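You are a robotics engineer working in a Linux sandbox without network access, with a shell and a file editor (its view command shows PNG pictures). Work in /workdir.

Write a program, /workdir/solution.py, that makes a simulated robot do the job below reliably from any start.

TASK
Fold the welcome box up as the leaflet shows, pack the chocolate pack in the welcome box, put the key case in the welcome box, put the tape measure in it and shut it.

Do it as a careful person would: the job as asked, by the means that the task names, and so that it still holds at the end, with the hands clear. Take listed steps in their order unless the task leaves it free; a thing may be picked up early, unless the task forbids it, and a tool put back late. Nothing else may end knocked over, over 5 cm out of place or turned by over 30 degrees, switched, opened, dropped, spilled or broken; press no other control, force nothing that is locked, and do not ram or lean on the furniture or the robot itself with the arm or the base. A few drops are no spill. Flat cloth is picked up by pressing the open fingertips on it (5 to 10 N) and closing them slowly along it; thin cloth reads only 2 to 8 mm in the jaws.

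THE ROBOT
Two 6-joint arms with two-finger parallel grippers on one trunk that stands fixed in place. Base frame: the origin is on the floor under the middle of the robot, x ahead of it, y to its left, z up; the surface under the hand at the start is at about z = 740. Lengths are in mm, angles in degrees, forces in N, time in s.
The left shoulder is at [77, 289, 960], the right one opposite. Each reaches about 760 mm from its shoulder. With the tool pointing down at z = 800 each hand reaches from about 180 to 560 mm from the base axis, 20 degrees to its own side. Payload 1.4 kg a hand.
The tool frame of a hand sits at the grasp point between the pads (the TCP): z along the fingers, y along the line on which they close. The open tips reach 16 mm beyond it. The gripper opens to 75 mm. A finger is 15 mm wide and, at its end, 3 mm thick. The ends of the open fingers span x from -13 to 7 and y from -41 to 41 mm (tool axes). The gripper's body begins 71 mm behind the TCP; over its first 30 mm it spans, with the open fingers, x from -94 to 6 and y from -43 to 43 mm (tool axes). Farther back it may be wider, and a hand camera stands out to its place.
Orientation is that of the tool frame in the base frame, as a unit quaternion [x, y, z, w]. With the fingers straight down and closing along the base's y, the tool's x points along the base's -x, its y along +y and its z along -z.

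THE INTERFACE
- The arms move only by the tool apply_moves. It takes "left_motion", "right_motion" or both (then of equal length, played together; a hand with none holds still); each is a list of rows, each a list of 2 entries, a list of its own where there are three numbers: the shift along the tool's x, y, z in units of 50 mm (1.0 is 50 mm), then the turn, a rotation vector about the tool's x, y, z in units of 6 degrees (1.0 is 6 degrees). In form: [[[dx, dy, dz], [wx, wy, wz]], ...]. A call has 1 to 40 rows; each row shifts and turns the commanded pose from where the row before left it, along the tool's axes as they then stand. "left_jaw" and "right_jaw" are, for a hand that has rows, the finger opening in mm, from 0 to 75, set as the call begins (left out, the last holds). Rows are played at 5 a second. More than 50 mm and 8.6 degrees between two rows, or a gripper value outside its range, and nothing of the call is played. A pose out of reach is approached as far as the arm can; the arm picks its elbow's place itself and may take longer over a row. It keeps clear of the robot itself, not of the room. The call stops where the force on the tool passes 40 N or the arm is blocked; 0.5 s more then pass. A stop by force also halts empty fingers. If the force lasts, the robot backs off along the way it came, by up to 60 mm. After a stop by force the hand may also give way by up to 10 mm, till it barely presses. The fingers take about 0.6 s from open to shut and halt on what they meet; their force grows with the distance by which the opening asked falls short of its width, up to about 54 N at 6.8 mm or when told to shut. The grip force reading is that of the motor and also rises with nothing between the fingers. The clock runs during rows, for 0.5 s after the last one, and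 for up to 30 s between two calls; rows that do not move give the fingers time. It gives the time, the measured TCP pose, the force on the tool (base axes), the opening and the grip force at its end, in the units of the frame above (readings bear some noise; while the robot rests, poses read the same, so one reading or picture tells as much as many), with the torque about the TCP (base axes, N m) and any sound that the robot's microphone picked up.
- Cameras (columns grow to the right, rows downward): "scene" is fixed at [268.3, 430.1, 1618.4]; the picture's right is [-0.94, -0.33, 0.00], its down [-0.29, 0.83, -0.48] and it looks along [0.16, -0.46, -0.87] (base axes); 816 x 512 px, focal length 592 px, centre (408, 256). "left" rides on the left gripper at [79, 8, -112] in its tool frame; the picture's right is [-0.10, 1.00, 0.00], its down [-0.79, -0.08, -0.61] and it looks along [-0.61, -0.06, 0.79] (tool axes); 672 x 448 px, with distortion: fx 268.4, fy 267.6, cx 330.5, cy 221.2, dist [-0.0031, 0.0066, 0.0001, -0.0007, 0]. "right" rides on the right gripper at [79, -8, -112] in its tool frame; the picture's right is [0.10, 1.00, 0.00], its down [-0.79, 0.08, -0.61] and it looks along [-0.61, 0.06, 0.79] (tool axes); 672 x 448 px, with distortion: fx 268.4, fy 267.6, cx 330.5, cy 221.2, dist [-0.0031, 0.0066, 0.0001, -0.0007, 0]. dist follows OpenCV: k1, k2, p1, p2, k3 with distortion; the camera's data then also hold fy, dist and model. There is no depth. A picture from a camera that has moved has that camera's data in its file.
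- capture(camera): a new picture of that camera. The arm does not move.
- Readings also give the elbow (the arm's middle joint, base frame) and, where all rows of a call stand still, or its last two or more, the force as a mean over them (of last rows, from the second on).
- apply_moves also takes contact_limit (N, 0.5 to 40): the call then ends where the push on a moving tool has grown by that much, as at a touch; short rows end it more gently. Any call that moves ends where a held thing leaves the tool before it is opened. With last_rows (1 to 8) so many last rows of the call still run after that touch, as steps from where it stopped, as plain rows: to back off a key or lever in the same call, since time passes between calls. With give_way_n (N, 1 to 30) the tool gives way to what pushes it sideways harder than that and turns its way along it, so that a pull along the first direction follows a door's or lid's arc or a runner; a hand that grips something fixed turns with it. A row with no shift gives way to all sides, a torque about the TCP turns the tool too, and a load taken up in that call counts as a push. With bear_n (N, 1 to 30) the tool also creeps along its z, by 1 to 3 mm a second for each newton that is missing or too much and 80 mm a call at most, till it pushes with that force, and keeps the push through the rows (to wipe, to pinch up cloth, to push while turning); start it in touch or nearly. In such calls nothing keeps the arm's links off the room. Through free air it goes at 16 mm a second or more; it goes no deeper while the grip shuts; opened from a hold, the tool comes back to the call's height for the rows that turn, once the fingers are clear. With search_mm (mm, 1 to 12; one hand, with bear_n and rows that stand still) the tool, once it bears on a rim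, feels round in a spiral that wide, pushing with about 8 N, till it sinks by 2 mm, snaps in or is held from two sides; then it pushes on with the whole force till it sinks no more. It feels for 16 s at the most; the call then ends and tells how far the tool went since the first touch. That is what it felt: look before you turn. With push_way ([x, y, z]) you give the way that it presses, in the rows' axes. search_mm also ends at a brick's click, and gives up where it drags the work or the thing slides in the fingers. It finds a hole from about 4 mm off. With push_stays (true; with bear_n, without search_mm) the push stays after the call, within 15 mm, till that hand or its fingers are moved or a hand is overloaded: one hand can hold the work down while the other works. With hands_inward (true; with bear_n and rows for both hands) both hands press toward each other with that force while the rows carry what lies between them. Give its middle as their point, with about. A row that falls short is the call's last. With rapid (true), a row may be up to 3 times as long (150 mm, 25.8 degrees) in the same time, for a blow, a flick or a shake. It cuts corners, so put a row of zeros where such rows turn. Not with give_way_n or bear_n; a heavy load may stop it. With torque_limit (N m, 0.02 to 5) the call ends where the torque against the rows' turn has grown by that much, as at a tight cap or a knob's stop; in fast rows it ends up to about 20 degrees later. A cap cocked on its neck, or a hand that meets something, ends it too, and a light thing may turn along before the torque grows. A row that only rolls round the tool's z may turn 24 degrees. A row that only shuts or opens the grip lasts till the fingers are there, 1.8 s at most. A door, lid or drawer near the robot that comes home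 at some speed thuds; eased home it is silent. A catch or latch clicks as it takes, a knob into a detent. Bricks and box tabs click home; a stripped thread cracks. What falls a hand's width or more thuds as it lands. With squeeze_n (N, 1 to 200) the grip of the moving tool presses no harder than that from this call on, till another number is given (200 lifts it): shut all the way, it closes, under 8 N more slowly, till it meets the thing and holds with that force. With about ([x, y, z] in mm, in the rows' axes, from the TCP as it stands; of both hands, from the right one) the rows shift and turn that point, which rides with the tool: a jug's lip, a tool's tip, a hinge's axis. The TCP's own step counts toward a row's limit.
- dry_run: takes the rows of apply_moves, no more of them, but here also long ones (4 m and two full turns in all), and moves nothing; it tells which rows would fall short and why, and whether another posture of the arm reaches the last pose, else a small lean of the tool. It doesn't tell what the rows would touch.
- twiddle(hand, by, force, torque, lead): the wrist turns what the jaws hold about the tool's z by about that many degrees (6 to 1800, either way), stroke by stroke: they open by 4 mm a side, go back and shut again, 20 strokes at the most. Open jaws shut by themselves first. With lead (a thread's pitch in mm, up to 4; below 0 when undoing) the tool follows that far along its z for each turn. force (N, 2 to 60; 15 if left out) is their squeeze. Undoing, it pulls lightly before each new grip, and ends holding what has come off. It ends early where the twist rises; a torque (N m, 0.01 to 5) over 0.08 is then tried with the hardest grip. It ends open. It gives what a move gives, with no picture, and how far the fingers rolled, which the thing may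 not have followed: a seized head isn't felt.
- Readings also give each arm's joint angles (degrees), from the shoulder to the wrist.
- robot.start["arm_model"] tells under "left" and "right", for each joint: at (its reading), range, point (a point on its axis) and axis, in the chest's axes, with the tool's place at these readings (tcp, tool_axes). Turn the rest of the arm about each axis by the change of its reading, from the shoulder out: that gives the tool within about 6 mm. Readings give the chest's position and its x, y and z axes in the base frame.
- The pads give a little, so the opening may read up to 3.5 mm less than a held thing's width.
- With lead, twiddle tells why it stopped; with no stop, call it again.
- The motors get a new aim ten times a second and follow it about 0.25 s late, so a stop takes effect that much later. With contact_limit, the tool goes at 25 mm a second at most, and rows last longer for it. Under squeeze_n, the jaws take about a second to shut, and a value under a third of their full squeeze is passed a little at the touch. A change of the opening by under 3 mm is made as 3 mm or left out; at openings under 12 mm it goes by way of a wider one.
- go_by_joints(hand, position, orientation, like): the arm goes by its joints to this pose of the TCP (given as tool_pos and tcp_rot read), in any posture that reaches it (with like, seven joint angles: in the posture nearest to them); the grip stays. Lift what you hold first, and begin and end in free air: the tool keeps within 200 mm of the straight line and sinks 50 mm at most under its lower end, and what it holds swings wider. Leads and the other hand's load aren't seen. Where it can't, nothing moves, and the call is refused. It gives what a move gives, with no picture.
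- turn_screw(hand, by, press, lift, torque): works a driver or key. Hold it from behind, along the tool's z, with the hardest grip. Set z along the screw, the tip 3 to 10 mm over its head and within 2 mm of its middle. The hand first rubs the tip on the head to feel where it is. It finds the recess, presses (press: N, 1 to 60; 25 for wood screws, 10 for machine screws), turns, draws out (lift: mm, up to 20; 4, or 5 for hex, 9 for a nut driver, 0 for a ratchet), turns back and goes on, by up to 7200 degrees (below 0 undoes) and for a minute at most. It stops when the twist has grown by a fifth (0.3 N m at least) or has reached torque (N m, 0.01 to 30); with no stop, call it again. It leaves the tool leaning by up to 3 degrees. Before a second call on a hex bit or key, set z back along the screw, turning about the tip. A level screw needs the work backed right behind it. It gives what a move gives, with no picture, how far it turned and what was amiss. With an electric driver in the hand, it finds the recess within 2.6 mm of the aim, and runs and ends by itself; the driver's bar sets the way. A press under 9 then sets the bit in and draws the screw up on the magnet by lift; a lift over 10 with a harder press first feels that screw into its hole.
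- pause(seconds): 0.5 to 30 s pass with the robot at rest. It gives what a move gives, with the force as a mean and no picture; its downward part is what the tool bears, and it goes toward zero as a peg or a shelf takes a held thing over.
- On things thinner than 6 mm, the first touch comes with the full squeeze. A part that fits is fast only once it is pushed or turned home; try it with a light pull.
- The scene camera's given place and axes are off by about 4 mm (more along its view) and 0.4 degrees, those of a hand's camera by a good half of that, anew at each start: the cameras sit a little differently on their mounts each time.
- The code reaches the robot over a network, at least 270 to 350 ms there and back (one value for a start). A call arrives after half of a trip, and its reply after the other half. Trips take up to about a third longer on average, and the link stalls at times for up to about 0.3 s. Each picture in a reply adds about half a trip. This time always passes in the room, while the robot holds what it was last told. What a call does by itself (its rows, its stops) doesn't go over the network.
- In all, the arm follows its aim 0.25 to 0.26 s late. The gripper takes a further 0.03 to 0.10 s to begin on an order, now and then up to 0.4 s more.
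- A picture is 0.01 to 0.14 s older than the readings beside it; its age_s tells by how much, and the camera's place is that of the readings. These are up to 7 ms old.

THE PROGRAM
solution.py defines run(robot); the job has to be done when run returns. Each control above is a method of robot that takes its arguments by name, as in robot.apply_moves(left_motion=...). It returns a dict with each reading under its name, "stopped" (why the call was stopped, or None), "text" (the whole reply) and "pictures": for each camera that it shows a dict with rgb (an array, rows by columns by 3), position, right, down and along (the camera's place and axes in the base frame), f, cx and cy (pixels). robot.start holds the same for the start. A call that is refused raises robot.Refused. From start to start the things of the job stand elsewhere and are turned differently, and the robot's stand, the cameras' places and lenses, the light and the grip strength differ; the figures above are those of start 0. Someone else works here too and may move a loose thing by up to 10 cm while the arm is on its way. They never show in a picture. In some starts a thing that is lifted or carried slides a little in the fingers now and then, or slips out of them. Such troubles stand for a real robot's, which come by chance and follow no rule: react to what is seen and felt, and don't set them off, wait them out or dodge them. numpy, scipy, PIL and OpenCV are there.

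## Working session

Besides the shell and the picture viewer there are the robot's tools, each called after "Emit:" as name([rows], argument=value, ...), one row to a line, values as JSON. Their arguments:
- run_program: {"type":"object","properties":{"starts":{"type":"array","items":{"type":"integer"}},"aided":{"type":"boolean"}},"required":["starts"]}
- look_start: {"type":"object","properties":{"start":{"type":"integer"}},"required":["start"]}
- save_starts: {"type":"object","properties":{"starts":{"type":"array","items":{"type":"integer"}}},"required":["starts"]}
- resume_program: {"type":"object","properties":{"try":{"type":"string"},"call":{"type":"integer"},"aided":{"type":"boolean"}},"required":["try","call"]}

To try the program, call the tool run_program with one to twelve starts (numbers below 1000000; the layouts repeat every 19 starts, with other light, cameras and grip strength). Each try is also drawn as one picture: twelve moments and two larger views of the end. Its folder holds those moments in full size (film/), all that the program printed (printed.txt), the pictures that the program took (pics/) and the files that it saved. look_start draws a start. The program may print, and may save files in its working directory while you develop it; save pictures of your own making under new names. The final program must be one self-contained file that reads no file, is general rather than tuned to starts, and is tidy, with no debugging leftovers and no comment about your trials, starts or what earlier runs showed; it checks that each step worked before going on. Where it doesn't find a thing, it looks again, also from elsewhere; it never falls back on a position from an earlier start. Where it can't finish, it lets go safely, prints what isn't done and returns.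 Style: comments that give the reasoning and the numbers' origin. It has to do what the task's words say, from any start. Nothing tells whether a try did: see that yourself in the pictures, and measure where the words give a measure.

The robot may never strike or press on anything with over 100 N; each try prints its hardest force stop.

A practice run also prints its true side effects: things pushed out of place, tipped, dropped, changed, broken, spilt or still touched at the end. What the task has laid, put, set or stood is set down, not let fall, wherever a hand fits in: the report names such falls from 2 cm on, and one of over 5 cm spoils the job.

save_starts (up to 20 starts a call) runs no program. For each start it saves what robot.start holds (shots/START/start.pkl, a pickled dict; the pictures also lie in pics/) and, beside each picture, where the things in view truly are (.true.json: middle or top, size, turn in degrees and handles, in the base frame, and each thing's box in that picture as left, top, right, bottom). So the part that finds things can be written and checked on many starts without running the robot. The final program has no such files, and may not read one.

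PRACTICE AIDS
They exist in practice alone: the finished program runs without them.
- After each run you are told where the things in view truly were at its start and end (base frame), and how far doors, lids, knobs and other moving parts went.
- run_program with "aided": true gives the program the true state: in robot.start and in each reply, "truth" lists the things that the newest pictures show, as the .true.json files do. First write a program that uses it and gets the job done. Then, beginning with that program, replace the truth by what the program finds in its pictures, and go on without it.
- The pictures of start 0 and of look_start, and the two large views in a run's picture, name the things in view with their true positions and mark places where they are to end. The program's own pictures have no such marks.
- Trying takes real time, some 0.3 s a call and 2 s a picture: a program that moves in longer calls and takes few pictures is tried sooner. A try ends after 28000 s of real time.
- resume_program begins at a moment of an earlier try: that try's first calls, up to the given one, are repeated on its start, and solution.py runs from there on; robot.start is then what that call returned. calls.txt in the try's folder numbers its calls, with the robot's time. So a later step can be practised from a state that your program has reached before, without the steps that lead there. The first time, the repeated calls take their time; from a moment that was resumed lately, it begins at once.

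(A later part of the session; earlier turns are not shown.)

Emit:
save_starts(starts=[1000,1001,1002,1003,1004,1005,1006,1007,1008,1009,1010,1011,1012,1013,1014,1015,1016,1017,1018,1019])

```text
shots/1000: start.pkl, pics/000_scene.true.json, pics/000_right.true.json, pics/000_left.true.json
shots/1001: start.pkl, pics/000_scene.true.json, pics/000_right.true.json, pics/000_left.true.json
shots/1002: start.pkl, pics/000_scene.true.json, pics/000_right.true.json, pics/000_left.true.json
shots/1003: start.pkl, pics/000_scene.true.json, pics/000_right.true.json, pics/000_left.true.json
shots/1004: start.pkl, pics/000_scene.true.json, pics/000_right.true.json, pics/000_left.true.json
shots/1005: start.pkl, pics/000_scene.true.json, pics/000_right.true.json, pics/000_left.true.json
shots/1006: start.pkl, pics/000_scene.true.json, pics/000_right.true.json, pics/000_left.true.json
shots/1007: start.pkl, pics/000_scene.true.json, pics/000_right.true.json, pics/000_left.true.json
shots/1008: start.pkl, pics/000_scene.true.json, pics/000_right.true.json, pics/000_left.true.json
shots/1009: start.pkl, pics/000_scene.true.json, pics/000_right.true.json, pics/000_left.true.json
shots/1010: start.pkl, pics/000_scene.true.json, pics/000_right.true.json, pics/000_left.true.json
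shots/1011: start.pkl, pics/000_scene.true.json, pics/000_right.true.json, pics/000_left.true.json
shots/1012: start.pkl, pics/000_scene.true.json, pics/000_right.true.json, pics/000_left.true.json
shots/1013: start.pkl, pics/000_scene.true.json, pics/000_right.true.json, pics/000_left.true.json
shots/1014: start.pkl, pics/000_scene.true.json, pics/000_right.true.json, pics/000_left.true.json
shots/1015: start.pkl, pics/000_scene.true.json, pics/000_right.true.json, pics/000_left.true.json
shots/1016: start.pkl, pics/000_scene.true.json, pics/000_right.true.json, pics/000_left.true.json
shots/1017: start.pkl, pics/000_scene.true.json, pics/000_right.true.json, pics/000_left.true.json
shots/1018: start.pkl, pics/000_scene.true.json, pics/000_right.true.json, pics/000_left.true.json
shots/1019: start.pkl, pics/000_scene.true.json, pics/000_right.true.json, pics/000_left.true.json
```

Emit:
save_starts(starts=[1020,1021,1022,1023,1024,1025,1026,1027,1028,1029,1030,1031,1032,1033,1034,1035,1036,1037,1038,1039])

```text
shots/1020: start.pkl, pics/000_scene.true.json, pics/000_right.true.json, pics/000_left.true.json
shots/1021: start.pkl, pics/000_scene.true.json, pics/000_right.true.json, pics/000_left.true.json
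shots/1022: start.pkl, pics/000_scene.true.json, pics/000_right.true.json, pics/000_left.true.json
shots/1023: start.pkl, pics/000_scene.true.json, pics/000_right.true.json, pics/000_left.true.json
shots/1024: start.pkl, pics/000_scene.true.json, pics/000_right.true.json, pics/000_left.true.json
shots/1025: start.pkl, pics/000_scene.true.json, pics/000_right.true.json, pics/000_left.true.json
shots/1026: start.pkl, pics/000_scene.true.json, pics/000_right.true.json, pics/000_left.true.json
shots/1027: start.pkl, pics/000_scene.true.json, pics/000_right.true.json, pics/000_left.true.json
shots/1028: start.pkl, pics/000_scene.true.json, pics/000_right.true.json, pics/000_left.true.json
shots/1029: start.pkl, pics/000_scene.true.json, pics/000_right.true.json, pics/000_left.true.json
shots/1030: start.pkl, pics/000_scene.true.json, pics/000_right.true.json, pics/000_left.true.json
shots/1031: start.pkl, pics/000_scene.true.json, pics/000_right.true.json, pics/000_left.true.json
shots/1032: start.pkl, pics/000_scene.true.json, pics/000_right.true.json, pics/000_left.true.json
shots/1033: start.pkl, pics/000_scene.true.json, pics/000_right.true.json, pics/000_left.true.json
shots/1034: start.pkl, pics/000_scene.true.json, pics/000_right.true.json, pics/000_left.true.json
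shots/1035: start.pkl, pics/000_scene.true.json, pics/000_right.true.json, pics/000_left.true.json
shots/1036: start.pkl, pics/000_scene.true.json, pics/000_right.true.json, pics/000_left.true.json
shots/1037: start.pkl, pics/000_scene.true.json, pics/000_right.true.json, pics/000_left.true.json
shots/1038: start.pkl, pics/000_scene.true.json, pics/000_right.true.json, pics/000_left.true.json
shots/1039: start.pkl, pics/000_scene.true.json, pics/000_right.true.json, pics/000_left.true.json
```

Emit:
save_starts(starts=[1040,1041,1042,1043,1044,1045,1046,1047,1048,1049,1050,1051,1052,1053,1054,1055,1056,1057,1058,1059])

```text
shots/1040: start.pkl, pics/000_scene.true.json, pics/000_right.true.json, pics/000_left.true.json
shots/1041: start.pkl, pics/000_scene.true.json, pics/000_right.true.json, pics/000_left.true.json
shots/1042: start.pkl, pics/000_scene.true.json, pics/000_right.true.json, pics/000_left.true.json
shots/1043: start.pkl, pics/000_scene.true.json, pics/000_right.true.json, pics/000_left.true.json
shots/1044: start.pkl, pics/000_scene.true.json, pics/000_right.true.json, pics/000_left.true.json
shots/1045: start.pkl, pics/000_scene.true.json, pics/000_right.true.json, pics/000_left.true.json
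shots/1046: start.pkl, pics/000_scene.true.json, pics/000_right.true.json, pics/000_left.true.json
shots/1047: start.pkl, pics/000_scene.true.json, pics/000_right.true.json, pics/000_left.true.json
shots/1048: start.pkl, pics/000_scene.true.json, pics/000_right.true.json, pics/000_left.true.json
shots/1049: start.pkl, pics/000_scene.true.json, pics/000_right.true.json, pics/000_left.true.json
shots/1050: start.pkl, pics/000_scene.true.json, pics/000_right.true.json, pics/000_left.true.json
shots/1051: start.pkl, pics/000_scene.true.json, pics/000_right.true.json, pics/000_left.true.json
shots/1052: start.pkl, pics/000_scene.true.json, pics/000_right.true.json, pics/000_left.true.json
shots/1053: start.pkl, pics/000_scene.true.json, pics/000_right.true.json, pics/000_left.true.json
shots/1054: start.pkl, pics/000_scene.true.json, pics/000_right.true.json, pics/000_left.true.json
shots/1055: start.pkl, pics/000_scene.true.json, pics/000_right.true.json, pics/000_left.true.json
shots/1056: start.pkl, pics/000_scene.true.json, pics/000_right.true.json, pics/000_left.true.json
shots/1057: start.pkl, pics/000_scene.true.json, pics/000_right.true.json, pics/000_left.true.json
shots/1058: start.pkl, pics/000_scene.true.json, pics/000_right.true.json, pics/000_left.true.json
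shots/1059: start.pkl, pics/000_scene.true.json, pics/000_right.true.json, pics/000_left.true.json
```

```bash
cd /workdir; ls dev dev/p; wc -l dev/p/* solution.py; cat dev/cast.py; cat dev/p/40_vision*
```

```text
dev:
arc.py
build.sh
cast.py
ck.py
clear.py
dbg.py
drop.py
dry.py
dumps.py
e1.py
e10.py
e11.py
e12.py
e13.py
e14.py
e15.py
e16.py
e17.py
e18.py
e19.py
e2.py
e20.py
e21.py
e22.py
e23.py
e24.py
e25.py
e26.py
e27.py
e28.py
e29.py
e3.py
e30.py
e31.py
e32.py
e4.py
e40.py
e5.py
e6.py
e7.py
e8.py
e9.py
ed.py
err.sh
final.py
final_099.py
head.txt
it.py
kin.py
last.sh
lg.sh
lib0.py
lid.sh
lidh.py
ll.sh
lp.sh
mont.py
p
p_066
p_082
p_095
p_098
p_old
reach.py
rect.py
st.py
steps.sh
stub.py
t1.py
t10.py
t11.py
t12.py
t13.py
t14.py
t15.py
t16.py
t2.py
t3.py
t4.py
t5.py
t6.py
t7.py
t8.py
t9.py
tuckopt.py
tuckopt2.py
tuckopt3.py
tuckopt4.py
tuckopt5.py
tucksim.py
vis0.py
vt.py
x1.py

dev/p:
10_geom.py
20_arm.py
30_blank.py
40_vision.py
45_fingers.py
47_fit.py
48_things.py
50_rig.py
55_frames.py
60_survey.py
70_slide.py
75_across.py
80_walls.py
85_items.py
90_lid.py
99_run.py
    94 dev/p/10_geom.py
   122 dev/p/20_arm.py
    76 dev/p/30_blank.py
   126 dev/p/40_vision.py
    29 dev/p/45_fingers.py
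   244 dev/p/47_fit.py
    78 dev/p/48_things.py
   303 dev/p/50_rig.py
   110 dev/p/55_frames.py
    67 dev/p/60_survey.py
    81 dev/p/70_slide.py
   114 dev/p/75_across.py
   276 dev/p/80_walls.py
   355 dev/p/85_items.py
   262 dev/p/90_lid.py
   190 dev/p/99_run.py
  2472 solution.py
  4999 total
import glob, json, os, sys
g = {}; exec(''.join(open(f).read() for f in sorted(glob.glob('/workdir/dev/p_098/*.py'))), g); globals().update(g)
def pic(f):
    d = json.load(open(f[:-4] + '.json')); d['rgb'] = cv2.imread(f)[..., ::-1]
    return Picture(f[:-4].split('_')[-1], d)
def grounds(p):
    G = p.from_above(p.given, p.rgb, TABLE, np.arange(280, 680, 6.0), np.arange(-600, 600, 6.0)).reshape(-1, 3); G = G[np.isfinite(G[:, 0])]
    old = G[(G[:, 0] > G[:, 2] + 8) & (G[:, 0] > 70)]
    return (np.median(old, 0) if len(old) > 20 else np.zeros(3)), np.median(G[G[:, 0] > 0.7 * np.percentile(G[:, 0], 90)], 0)
if __name__ == '__main__':
    np.set_printoptions(precision=2, suppress=True, linewidth=200)
    for f in sorted(glob.glob('runs/099_start139/pics/*_left.png'))[:22:2]:
        o, n = grounds(pic(f)); print(f[-12:], 'old', o.round(), 'bright', n.round(), n / n.mean())


# ---------------------------------------------------------------- pictures

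# The hand cameras' nominal mounts in the tool frame (shift and rotation vector, from the pictures' data).
CAMERA_MOUNT = {"left": small([79.3, 7.9, -112.7, -28.43, -31.38, 91.74]),
                "right": small([79.6, -7.7, -111.9, -30.55, -27.76, 81.08])}
# Straight stretches of an open finger's outline (tool frame), measured in its own camera's picture.
FINGER_OUTLINE = [((5.2, 40.5, 15.8), (5.2, 45.4, -10.6)), ((5.2, 45.2, -10.6), (5.2, 60.6, -47.2)),
                  ((-9.2, 37.5, 11.8), (-32.1, 37.5, -22.2)), ((5.2, 38.0, 15.1), (5.2, 40.0, 15.1))]


class Picture:
    """A picture with its lens. Points go in and out in the camera's frame (x right, y down, z along)."""

    def __init__(self, name, data):
        self.name = name
        self.rgb = cv2.GaussianBlur(np.asarray(data["rgb"], np.float32), (0, 0), 0.7)
        axes = Rotation.from_matrix(np.c_[data["right"], data["down"], data["along"]]).as_matrix()
        self.given = pose(data["position"], axes)
        self.focal = np.array([data["f"], data.get("fy", data["f"])])
        self.centre = np.array([data["cx"], data["cy"]]) - 0.5     # to the middles of the pixels
        self.lens = data.get("dist", [0] * 5)
        self.bright = self.rgb.sum(2) + 30
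        self.tint = self.rgb[..., 2] - self.rgb[..., 0]            # blue less red: high on the card, low on the table
        self.blue = self.tint / self.bright

    def _distort(self, xy):
        k1, k2, p1, p2, _ = self.lens
        x, y = xy[..., 0], xy[..., 1]
        r2 = np.minimum(x * x + y * y, 4)
        radial = 1 + k1 * r2 + k2 * r2 * r2
        return np.stack([x * radial + 2 * p1 * x * y + p2 * (r2 + 2 * x * x),
                         y * radial + p1 * (r2 + 2 * y * y) + 2 * p2 * x * y], -1)

    def pixels(self, points):
        return self.centre + self.focal * self._distort(points[..., :2] / np.maximum(points[..., 2:], 1e-3))

    def rays(self, pixels):
        seen = (np.asarray(pixels, float) - self.centre) / self.focal
        xy = seen
        for _ in range(4):
            xy = xy + seen - self._distort(xy)
        return np.concatenate([xy, np.ones_like(xy[..., :1])], -1)

    def sample(self, layer, pixels):
        pixels = np.clip(pixels, -9, 9999).astype(np.float32)
        return cv2.remap(layer, pixels[..., 0], pixels[..., 1], cv2.INTER_LINEAR, borderValue=(np.nan,) * 3)

    def from_above(self, camera, layer, height, xs, ys):
        """A layer of the picture drawn on the level plane at `height`, one row for each x and one column for each y."""
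        grid = np.stack(np.broadcast_arrays(xs[:, None], ys[None, :], height), -1)
        return self.sample(layer, self.pixels(carry(inv(camera), grid)))


def find_card_edges(picture, at, across, reach):
    """Along each line through `at`, the offset in pixels of the sharpest step from blue card to table, or NaN."""
    offsets = np.arange(-reach - 4, reach + 4.1, 0.5)
    lines = at[:, None] + offsets[None, :, None] * across[:, None]
    tint, blue, bright = (picture.sample(layer, lines) for layer in (picture.tint, picture.blue, picture.bright))
    fits = (blue[:, 2:-14] > 0.12) & (blue[:, 16:] < 0.03) & (bright[:, 16:] > 1.1 * bright[:, 2:-14])
    step = np.nan_to_num(np.where(fits, tint[:, 7:-9] - tint[:, 9:-7], 0))
    best, rows = step.argmax(1), np.arange(len(step))
    k = np.clip(best, 1, step.shape[1] - 2)
    before, peak, after = step[rows, k - 1], step[rows, k], step[rows, k + 1]
    fine = np.clip((before - after) / (2 * (before - 2 * peak + after) - 1e-9), -0.5, 0.5)
    return np.where((peak > 5) & (best == k), offsets[8:-8][k] + 0.5 * fine, np.nan)


def fit_flat_edges(picture, predicted, prior, points, outward):
    """Fit the camera's pose in the box's frame to edge points of the card.

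    Gives the change from the predicted pose, its covariance and the number of points that fit."""
    whiten = np.linalg.inv(np.linalg.cholesky(prior))
    along = np.cross([0, 0, 1], outward)
    change, cov = np.zeros(6), prior

    def pixels(change, places):
        return picture.pixels(carry(inv(predicted @ small(change)), places))

    doubt = np.sqrt(np.diag(prior)[:3].max()) + 5 * np.sqrt(np.diag(prior)[3:].max())
    for reach in [r for r in (45, 25, 12) if r < 4 * doubt + 9] + [6, 3, 3]:
        at = pixels(change, points)
        tangent = pixels(change, points + along) - at
        across = tangent[:, ::-1] * [1, -1] / (np.linalg.norm(tangent, axis=1, keepdims=True) + 1e-9)
        across *= np.sign(((pixels(change, points + outward) - at) * across).sum(1))[:, None]
        found = find_card_edges(picture, at, across, reach)
        good = np.isfinite(found)
        if good.sum() < 12:
            return np.zeros(6), prior, 0
        goal = (at * across).sum(1)[good] + found[good]

        def misses(change):
            return (pixels(change, points[good]) * across[good]).sum(1) - goal

        # Iteratively reweighted least squares; neighbouring points err alike, so each counts as 1.2 px of noise.
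        for _ in range(5):
            miss = misses(change)
            J = np.stack([misses(change + 0.01 * e) - miss for e in np.eye(6)], 1) / 0.01
            weight = 1 / (1 + (miss / max(0.5, reach / 4, 1.5 * np.median(abs(miss)))) ** 2) / max(1.2, reach / 3) ** 2
            cov = np.linalg.inv(J.T @ (weight[:, None] * J) + whiten.T @ whiten)
            change = change - cov @ (J.T @ (weight * miss) + whiten.T @ whiten @ change)
    return change, cov, int((abs(misses(change)) < 1.0).sum())


def find_blank(picture, camera):
    """The flat blank's place (x, y, yaw) in a scene picture, by matching its shape at every turn, and the match's worth."""
    cell = 4.0
    xs, ys = np.arange(-250, 1100, cell), np.arange(-800, 800, cell)
    blue = picture.from_above(camera, picture.blue, TABLE + CARD, xs, ys)
    bright = picture.from_above(camera, picture.bright, TABLE + CARD, xs, ys)
    # Card counts for, bare table against; the grey arms and what is out of view say nothing.
    evidence = np.where(blue > 0.15, 1.0, np.where((blue < -0.025) & (bright > 150), -1.0, 0.0)).astype(np.float32)
    half = 86
    best = (-np.inf, None)
    for yaw in range(-180, 180, 3):
        shape = np.zeros((2 * half + 1,) * 2, np.uint8)
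        for _, _, _, line in PANELS.values():
            corners = np.array([p[:2] for p in line]) @ turn([0, 0, yaw])[:2, :2].T
            cv2.fillPoly(shape, [np.round(corners[:, ::-1] / cell + half).astype(np.int32)], 1)
        rim = cv2.dilate(shape, np.ones((9, 9))) - shape
        score = cv2.matchTemplate(evidence, shape.astype(np.float32) - rim, cv2.TM_CCORR) / shape.sum()
        row, column = np.unravel_index(score.argmax(), score.shape)
        if score[row, column] > best[0]:
            best = (score[row, column], np.array([xs[row + half], ys[column + half], yaw], float))
    return best[1], best[0]
```

```bash
cd /workdir; cat dev/p/48_things*; cat dev/p/50_rig*
```

```text
# ---------------------------------------------------------------- seeing the things to be packed

# Length, width and the squeeze that holds each without harm (N), in the order in which they are packed.
ITEMS = {"chocolate pack": (110, 50, 8), "key case": (95, 48, 14), "tape measure": (52, 52, 14)}
THICKNESS = 16.0
# Red, brown and yellow as ranges of hue (degrees) and least chroma, in a picture balanced so that the table is grey.
# Glare leaves a hue as it is. Shadows are yellowish, with a chroma of up to 0.15; the tape measure has about 0.6.
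COLOURS = {"chocolate pack": (-22, 13, 0.125), "key case": (15, 54, 0.125), "tape measure": (58, 100, 0.22)}


def item_corners(name, place, heights=(0,)):
    length, width = ITEMS[name][:2]
    outline = np.array([[1, 1], [-1, 1], [-1, -1], [1, -1]]) * [length / 2, width / 2]
    if length == width:     # the tape measure's corners are round
        outline = np.array([corner * cut for corner in outline for cut in ((1, 0.68), (0.68, 1))])
    return carry(box_at(place), [[x, y, z] for z in heights for x, y in outline])


def item_evidence(picture, camera, name):
    """1 where a pixel has the thing's colour, -1 where it is bare table, 0 where it is dark or blue and could hide it."""
    ground = picture.from_above(camera, picture.rgb, TABLE, np.arange(280, 680, 6.0), np.arange(-600, 600, 6.0)).reshape(-1, 3)
    ground = ground[(ground[:, 0] > ground[:, 2] + 8) & (ground[:, 0] > 70)]
    table = np.median(ground, 0) if len(ground) > 20 else np.array([165.0, 150, 125])
    r, g, b = np.moveaxis(picture.rgb / table, 2, 0)
    hue, chroma = np.degrees(np.arctan2(g - b, r - g)), np.hypot(r - g, g - b) / (r + 0.15)
    low, high, least = COLOURS[name]
    bare = (r > 0.45) & (picture.blue < 0.1)
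    return np.where((hue > low) & (hue < high) & (chroma > least), 1.0, -1.0 * bare).astype(np.float32)


def silhouette(picture, camera, corners, shape, corner=(0, 0), scale=1):
    """The convex outline of some points as a mask that begins at the pixel `corner`."""
    mask = np.zeros(shape, np.uint8)
    pixels = (picture.pixels(carry(inv(camera), corners)) - corner + 0.5) * scale - 0.5
    cv2.fillConvexPoly(mask, cv2.convexHull(np.clip(8 * pixels, -1e5, 1e5).astype(np.int32)), 1, shift=3)
    return mask > 0


def locate_item(picture, camera, name):
    """A thing's place on the table and how well its outline fits there (1 at best), or None and 0."""
    evidence = item_evidence(picture, camera, name)
    colour = cv2.morphologyEx((evidence > 0).astype(np.uint8), cv2.MORPH_OPEN, np.ones((3, 3)))
    count, _, stats, middles = cv2.connectedComponentsWithStats(colour)
    best = (None, 0.0)
    for blob in range(1, count):
        ray = camera[:3, :3] @ picture.rays(middles[blob])
        middle = camera[:3, 3] + ray * (TABLE + THICKNESS / 2 - camera[2, 3]) / min(ray[2], -0.05)
        if not (150 < middle[0] < 850 and abs(middle[1]) < 750):
            continue
        pixels = picture.pixels(carry(inv(camera), item_corners(name, [*middle[:2], 0], (0, THICKNESS))))
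        area = cv2.contourArea(cv2.convexHull(pixels.astype(np.float32)))
        if not 0.3 * area < stats[blob, cv2.CC_STAT_AREA] < 2.2 * area:
            continue
        # Work on a window round the blob, enlarged so that small outlines are drawn finely enough.
        half, scale = int(np.ptp(pixels, axis=0).max()) + 4, int(np.clip(np.sqrt(9000 / area), 1, 4))
        corner = np.round(middles[blob]).astype(int) - half
        window = np.pad(evidence, half + 1)[corner[1] + half + 1:, corner[0] + half + 1:][:2 * half, :2 * half]
        window = cv2.resize(window, None, fx=scale, fy=scale)

        def outline(place):
            return silhouette(picture, camera, item_corners(name, place, (0, THICKNESS)), window.shape, corner, scale)

        def worth(place):
            # Print on the thing looks like table, so table counts against it only half.
            inside = window[outline(place)]
            return inside.clip(0).sum() + 0.5 * inside.clip(None, 0).sum()

        place = max((np.array([*middle[:2], yaw]) for yaw in range(0, 180, 15)), key=worth)
        for step in (8, 8, 8, 4, 4, 4, 2, 2, 1, 1, 0.5):
            place = max([place] + [place + sign * step * e for e in np.eye(3) for sign in (1, -1)], key=worth)
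        mask = outline(place)
        rim = (cv2.dilate(mask.astype(np.uint8), np.ones((2 * int(half * scale / 8) + 1,) * 2)) > 0) & ~mask
        fit = (window[mask].clip(0).sum() - window[rim].clip(0).sum()) / max(mask.sum(), 1)
        if fit > best[1]:
            best = (place, fit)
    return best


# ---------------------------------------------------------------- moving the hands by their true poses

ROW_TIME = 0.2


def tip_at(point, rotation, on_tool=TIP):
    """The tool pose that puts a point of the tool on `point`."""
    return pose(np.asarray(point, float) - rotation @ on_tool, rotation)


class Rig:
    """Both arms and the cameras. Poses are true ones; the hidden errors and the joints' friction are made up for."""

    def __init__(self, robot):
        self.robot, self.reply = robot, robot.start
        axes = Rotation.from_matrix(np.array(self.reply["chest axes"]).T).as_matrix()
        self.arms = {h: Arm(self.reply["arm_model"][h], pose(self.reply["chest position"], axes)) for h in HANDS}
        self.belief = Belief()
        self.camera = dict(CAMERA_MOUNT)
        self.wanted, self.lead, self.command, self.goal, self.push = {}, {}, {}, {}, {}
        self.astray, self.holder, self.rolling = True, None, HANDS[0]
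        self.cramped = False                            # whether a pose was out of reach since the box was last set straight
        self.clicks = dict.fromkeys(HANDS, 0)           # heard while each side wall was the one being rolled
        self.bearing = dict.fromkeys(HANDS, TIP)        # the point of each tool that pushes
        self.items, self.packed = {}, []                # where the things on the table were last seen; those in the box
        self.askew = {}                                 # where a thing lies that has fallen into the box
        self.seen = dict.fromkeys(CREASES, 0.0)         # the creases' angles as last seen
        self.angles = dict(self.seen)                   # and as the steps since then should have left them
        self.regain()

    def errors(self, hand, mean=None):
        return (self.belief.mean if mean is None else mean)[Belief.PART[hand]]

    def read_pose(self, hand):
        return pose(self.reply[hand + "_tool_pos"], Rotation.from_quat(self.reply[hand + "_tcp_rot"]).as_matrix())

    def joints(self, hand, read=None):
        """Motor angles, from the tool's pose because that reads finer than the angles do."""
        listed = np.array(self.reply[hand + "_joint angles"])[JOINTS]
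        return self.arms[hand].inverse(self.read_pose(hand) if read is None else read, listed)[0]

    def where(self, hand):
        return self.arms[hand].true_pose(self.joints(hand), self.errors(hand))

    def force(self, hand):
        return np.array(self.reply[hand + "_force"], float)

    def width(self, hand):
        return self.reply[hand + "_grip_width"]

    def take_over(self, hand):
        """Rows are steps from the commanded pose, which no reading tells: set it to where the hand is."""
        try:
            self.reply = self.robot.go_by_joints(hand=hand, position=list(self.reply[hand + "_tool_pos"]),
                                                 orientation=list(self.reply[hand + "_tcp_rot"]),
                                                 like=list(self.reply[hand + "_joint angles"]))
        except self.robot.Refused:
            pass
        self.rest(hand)

    def rest(self, hand):
        self.command[hand], self.wanted[hand] = self.read_pose(hand), self.joints(hand)
        self.lead[hand], self.goal[hand], self.push[hand] = np.zeros(6), self.where(hand), np.zeros(3)

    def halt(self, commands):
        """Give up both hands' goals. `commands` are those that the robot still holds."""
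        for hand in HANDS:
            self.rest(hand)
        self.command.update(commands)

    def tip(self, hand):
        return carry(self.where(hand), TIP)

    def firmer(self, hand):
        """The push that would have kept the fingertips on their goal against what they meet now."""
        q = self.joints(hand)
        T, points, axes = self.arms[hand].forward(q)
        soft = np.cross(axes, carry(T, TIP) - points).T @ np.radians(self.arms[hand].giving(q))
        return self.push[hand] + np.linalg.solve(soft, carry(self.goal[hand], TIP) - self.tip(hand))

    def reach(self, hand, poses):
        """The least distance of any joint from its stop over these poses (degrees; below 0: out of reach)."""
        q, least = self.wanted[hand], np.inf
        for T in poses:
            q, room = self.arms[hand].aim(T, q, self.errors(hand))
            least = min(least, room)
            if room < 0:
                break
        return least

    def eased(self, hand, T, room=6.0):
        """The pose with its tips swung away from the shoulder just far enough to keep every joint `room` from its stop."""
        tip = carry(T, TIP)
        axis = unit(np.cross(tip - self.arms[hand].points[0], UP))
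        for angle in range(0, 61, 4):
            swung = tip_at(tip, turn(angle * axis) @ T[:3, :3])
            if self.posture(hand, swung)[1] > room:
                return swung
        return T

    def posture(self, hand, T):
        """Motor angles for a pose, found from the rest posture turned toward it, and their distance from the stops."""
        arm = self.arms[hand]
        was, now = arm.tool[:3, 3] - arm.points[0], T[:3, 3] - arm.points[0]
        q = arm.zero + [np.degrees(np.arctan2(np.cross(was, now) @ arm.axes[0], was[:2] @ now[:2])), 20, -10, -30, 0, 0]
        seed, _, axes = arm.forward(q)
        roll = turn_of(T[:3, :3] @ seed[:3, :3].T) @ axes[5]
        return arm.aim(T, q + [0, 0, 0, 0, 0, roll], self.errors(hand))

    def way(self, hand, T, start=None):
        """Poses up to T with the tips on a straight line and the wrist's joints turning evenly, clear of their stops."""
        start = self.goal[hand] if start is None else start
        first, last = self.posture(hand, start)[0], self.posture(hand, T)[0]
        poses = []
        for t in np.linspace(0, 1, 7)[1:-1]:
            even = self.arms[hand].true_pose(first + t * (last - first), self.errors(hand))
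            straight = tip_at((1 - t) * carry(start, TIP) + t * carry(T, TIP), even[:3, :3])
            poses.append(self.eased(hand, straight, 3))
        return poses + [T]

    def _aim(self, hand, q):
        """The pose to command for motor angles q: they need a lead for the joints' friction and for the push."""
        arm = self.arms[hand]
        self.wanted[hand] = q
        return arm.forward(q + self.lead[hand] + arm.giving(q, self.bearing[hand]) @ self.push[hand])[0]

    def _play(self, aims, jaws, holding=False, **options):
        """Play lists of commanded poses. A stop by force, or by the loss of what a hand is `holding`, is a snag."""
        count = max(len(a) for a in aims.values())
        moving, stops = {*aims, *jaws}, 0
        aims = {h: aims.get(h, [self.command[h]] * count) for h in HANDS}
        done = 0
        while done < count:
            rows, ends, before = {h: [] for h in HANDS}, [], dict(self.command)
            while done + len(ends) < count and len(rows["left"]) < 32:
                starts, goals = dict(self.command), {h: aims[h][done + len(ends)] for h in HANDS}
                gaps = np.array([gap(starts[h], goals[h]) for h in HANDS])
                # A row may shift by 50 mm and turn by 8.6 degrees.
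                parts = int((np.linalg.norm(gaps.reshape(2, 2, 3), axis=2) / [45, 8]).max()) + 1
                for hand in HANDS:
                    for part in range(parts):
                        T = between(starts[hand], goals[hand], (part + 1) / parts)
                        step, self.command[hand] = gap(self.command[hand], T), T
                        rows[hand].append([(step[:3] / 50).tolist(), (step[3:] / 6).tolist()])
                ends.append(len(rows["left"]))
            try:
                self.hear(self.robot.apply_moves(**{h + "_motion": rows[h] for h in moving},
                                                 **{h + "_jaw": float(w) for h, w in jaws.items()}, **options))
            except self.robot.Refused as refusal:
                self.halt(before)
                raise Snag(f"a move was refused: {refusal}") from None
            stopped = self.reply["stopped"]
            if not stopped:
                # An arm that falls short of a pose keeps its command. Its soft joints make up for a few millimetres.
                if max(map(float, re.findall(r"short by ([\d.]+) mm", self.reply["text"])), default=0) > 12:
                    self.halt(dict(self.command))
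                    raise Snag("an arm fell short of its pose")
                done += len(ends)
                continue
            # Any stop sets both commands to the measured poses. Two kinds are no reason to end the move: card that slides
            # between the fingers is taken for a thing lost, and a hand that bears on the box feels every jolt of the card.
            self.astray, stops = True, stops + 1
            row = re.search(r"row (\d+)", stopped)
            slid = "left the tool" in stopped and not holding and stops <= 6
            jolted = "force" in stopped and stops <= 2 and any(f"({h} hand)" in stopped and self.push[h][2] < -8 for h in HANDS)
            if not slid and not jolted:
                self.halt({})
                raise Snag(stopped)
            self.command, moving = {h: self.read_pose(h) for h in HANDS}, set(HANDS)
            done += min(np.searchsorted(ends, int(row.group(1))), len(ends) - 1) if row else len(ends) - 1

    def hear(self, reply):
        self.reply = reply
        self.clicks[self.rolling] += str(reply.get("heard")).count("click")

    def locked(self, hand):
        """Whether both tabs of that side wall have clicked home."""
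        return self.clicks[hand] >= 2

    def wait(self, seconds):
        self.hear(self.robot.pause(seconds=seconds))

    def regain(self):
        """With both hands in free air, make the commanded poses known again after a stop."""
        if self.astray:
            for hand in HANDS:
                self.take_over(hand)
            self.astray = False

    def move(self, paths, speed=120.0, jaws=None, wait=0, push=None, **options):
        """Take each hand through its poses (lists of equal length, passed together) at `speed` mm/s.

        `push` gives the force that a hand's tips are to exert, for the last pose or for each; it lasts until it is changed."""
        jaws, push = jaws or {}, push or {}
        paths = {h: [self.goal[h]] + (list(p) if isinstance(p, list) else [p]) for h, p in paths.items()}
        legs = max([len(p) for p in paths.values()], default=2 if push else 0)
        braced = self.holder and OTHER[self.holder] in push and self.holder not in push
        paths.update({h: [self.goal[h]] * legs for h in (HANDS if braced else push) if h not in paths})
        forces = {}
        for hand in paths:
            asked = np.array(push.get(hand, self.push[hand]), float)
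            forces[hand] = np.linspace(self.push[hand], asked, legs) if asked.ndim == 1 else np.vstack([self.push[hand], asked])
        if braced:
            # The hand that holds the box down takes half of the other's level push; the table's friction takes the rest.
            forces[self.holder][1:, :2] = -0.5 * forces[OTHER[self.holder]][1:, :2]
        dense = {h: [] for h in paths}
        for leg in range(1, legs):
            gaps = np.array([gap(p[leg - 1], p[leg]) for p in paths.values()])
            shift, angle = np.linalg.norm(gaps[:, :3], axis=1).max(), np.linalg.norm(gaps[:, 3:], axis=1).max()
            rise = max(np.linalg.norm(f[leg] - f[leg - 1]) for f in forces.values())
            # A turn counts as 3 mm a degree. A row may turn 8.6 degrees at most, and each newton turns it by up to 1.5.
            count = int(np.ceil(max(max(shift, 3 * angle) / (speed * ROW_TIME), (angle + 1.5 * rise) / 6.5, 1e-6)))
            for hand, path in paths.items():
                f = forces[hand]
                dense[hand] += [(between(path[leg - 1], path[leg], t), f[leg - 1] + t * (f[leg] - f[leg - 1]))
                                for t in np.arange(1, count + 1) / count]
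        angles = {}
        for hand, stations in dense.items():
            q, angles[hand] = self.wanted[hand], []
            for T, _ in stations:
                q, room = self.arms[hand].aim(T, q, self.errors(hand))
                if room < 0.5:
                    self.cramped = True
                    log('joints', q)  # dev
                    raise Snag(f"the {hand} hand cannot reach {np.round(T[:3, 3])}")
                angles[hand].append(q)
        aims = {}
        for hand, qs in angles.items():
            aims[hand] = []
            for q, (_, force) in zip(qs, dense[hand]):
                self.lead[hand] = np.clip(self.lead[hand] + 3 * (q - self.wanted[hand]), -JOINT_LAG, JOINT_LAG)
                self.push[hand] = force
                aims[hand].append(self._aim(hand, q))
            self.goal[hand] = paths[hand][-1]
        aims = {h: aims.get(h) or [self.command[h]] for h in {*aims, *jaws}}
        count = max(len(a) for a in aims.values()) + wait
        self._play({h: (a + a[-1:] * count)[:count] for h, a in aims.items()}, jaws, **options)

    def travel(self, stops, speed=180.0, **options):
        """Take the hands through free air by way of their stops."""
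        paths = {}
        for hand, poses in stops.items():
            poses = poses if isinstance(poses, list) else [poses]
            paths[hand] = [T for start, end in zip([self.goal[hand]] + poses, poses) for T in self.way(hand, end, start)]
        count = max(len(p) for p in paths.values())
        self.move({h: (p + p[-1:] * count)[:count] for h, p in paths.items()}, speed, **options)

    def hold_down(self, hand, T, newtons):
        """Set shut fingertips on the box's floor at T, from just above, and keep them pressed there."""
        self.move({hand: T}, 40)
        self.move({}, push={hand: -newtons * UP})
        self.holder = hand

    def let_up(self):
        hand, self.holder = self.holder, None
        self.move({}, push={hand: np.zeros(3)})

    def settle(self, *hands, within=0.8):
        """Nudge free hands until the readings put them on their goals."""
        for _ in range(3):
            off = [h for h in hands if np.linalg.norm(gap(self.goal[h], self.where(h))[:3]) > within]
            if not off:
                return
            aims = {}
            for hand in off:
                q = self.arms[hand].aim(self.goal[hand], self.wanted[hand], self.errors(hand))[0]
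                miss, lead = q - self.joints(hand), self.lead[hand]
                # A joint that must turn back first has to cross its friction band.
                back = (miss * lead < 0) & (abs(miss) > 0.08)
                self.lead[hand] = np.clip(np.where(back, 0.7 * np.sign(miss) * JOINT_LAG, lead + 0.8 * miss), -1.5, 1.5)
                aims[hand] = [self._aim(hand, q)]
            self._play(aims, {})

    def look(self, name):
        return Picture(name, self.robot.capture(camera=name)["pictures"][name])

    def viewpoint(self, picture):
        """A function from the filter's state to the true pose of the camera that took a picture."""
        if picture.name == "scene":
            return lambda mean: picture.given @ small(mean[Belief.PART["scene"]])
        hand, arm = picture.name, self.arms[picture.name]
        q = self.joints(hand, picture.given @ inv(CAMERA_MOUNT[hand]))
        weight = arm.weight(q)
        return lambda mean: arm.true_pose(q, self.errors(hand, mean), weight) @ self.camera[hand]

    def view(self, name):
        picture = self.look(name)
        return View(picture, self.viewpoint(picture)(self.belief.mean), self.camera.get(name))

    def sight_blank(self, picture):
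        """Learn from the edges of the flat blank. Tells whether they were found where they were expected."""
        camera = self.viewpoint(picture)
        T, H = self.belief.linear(lambda mean: inv(self.belief.box(mean)) @ camera(mean), [picture.name, "box"])
        # Play in the joints shifts a hand's camera by about 0.7 mm and 0.15 degrees from picture to picture.
        play = [0.01] * 6 if picture.name == "scene" else [0.7] * 3 + [0.15] * 3
        prior = H @ self.belief.cov @ H.T + np.diag(play) ** 2
        change, cov, count = fit_flat_edges(picture, T, prior, *edge_points(PANELS)[:2])
        log('sight', picture.name, count, change)  # dev
        if count >= 55:       # a clear view shows 100 to 230 edge points
            self.belief.learn(H, prior, change, cov)
        return count >= 55
```

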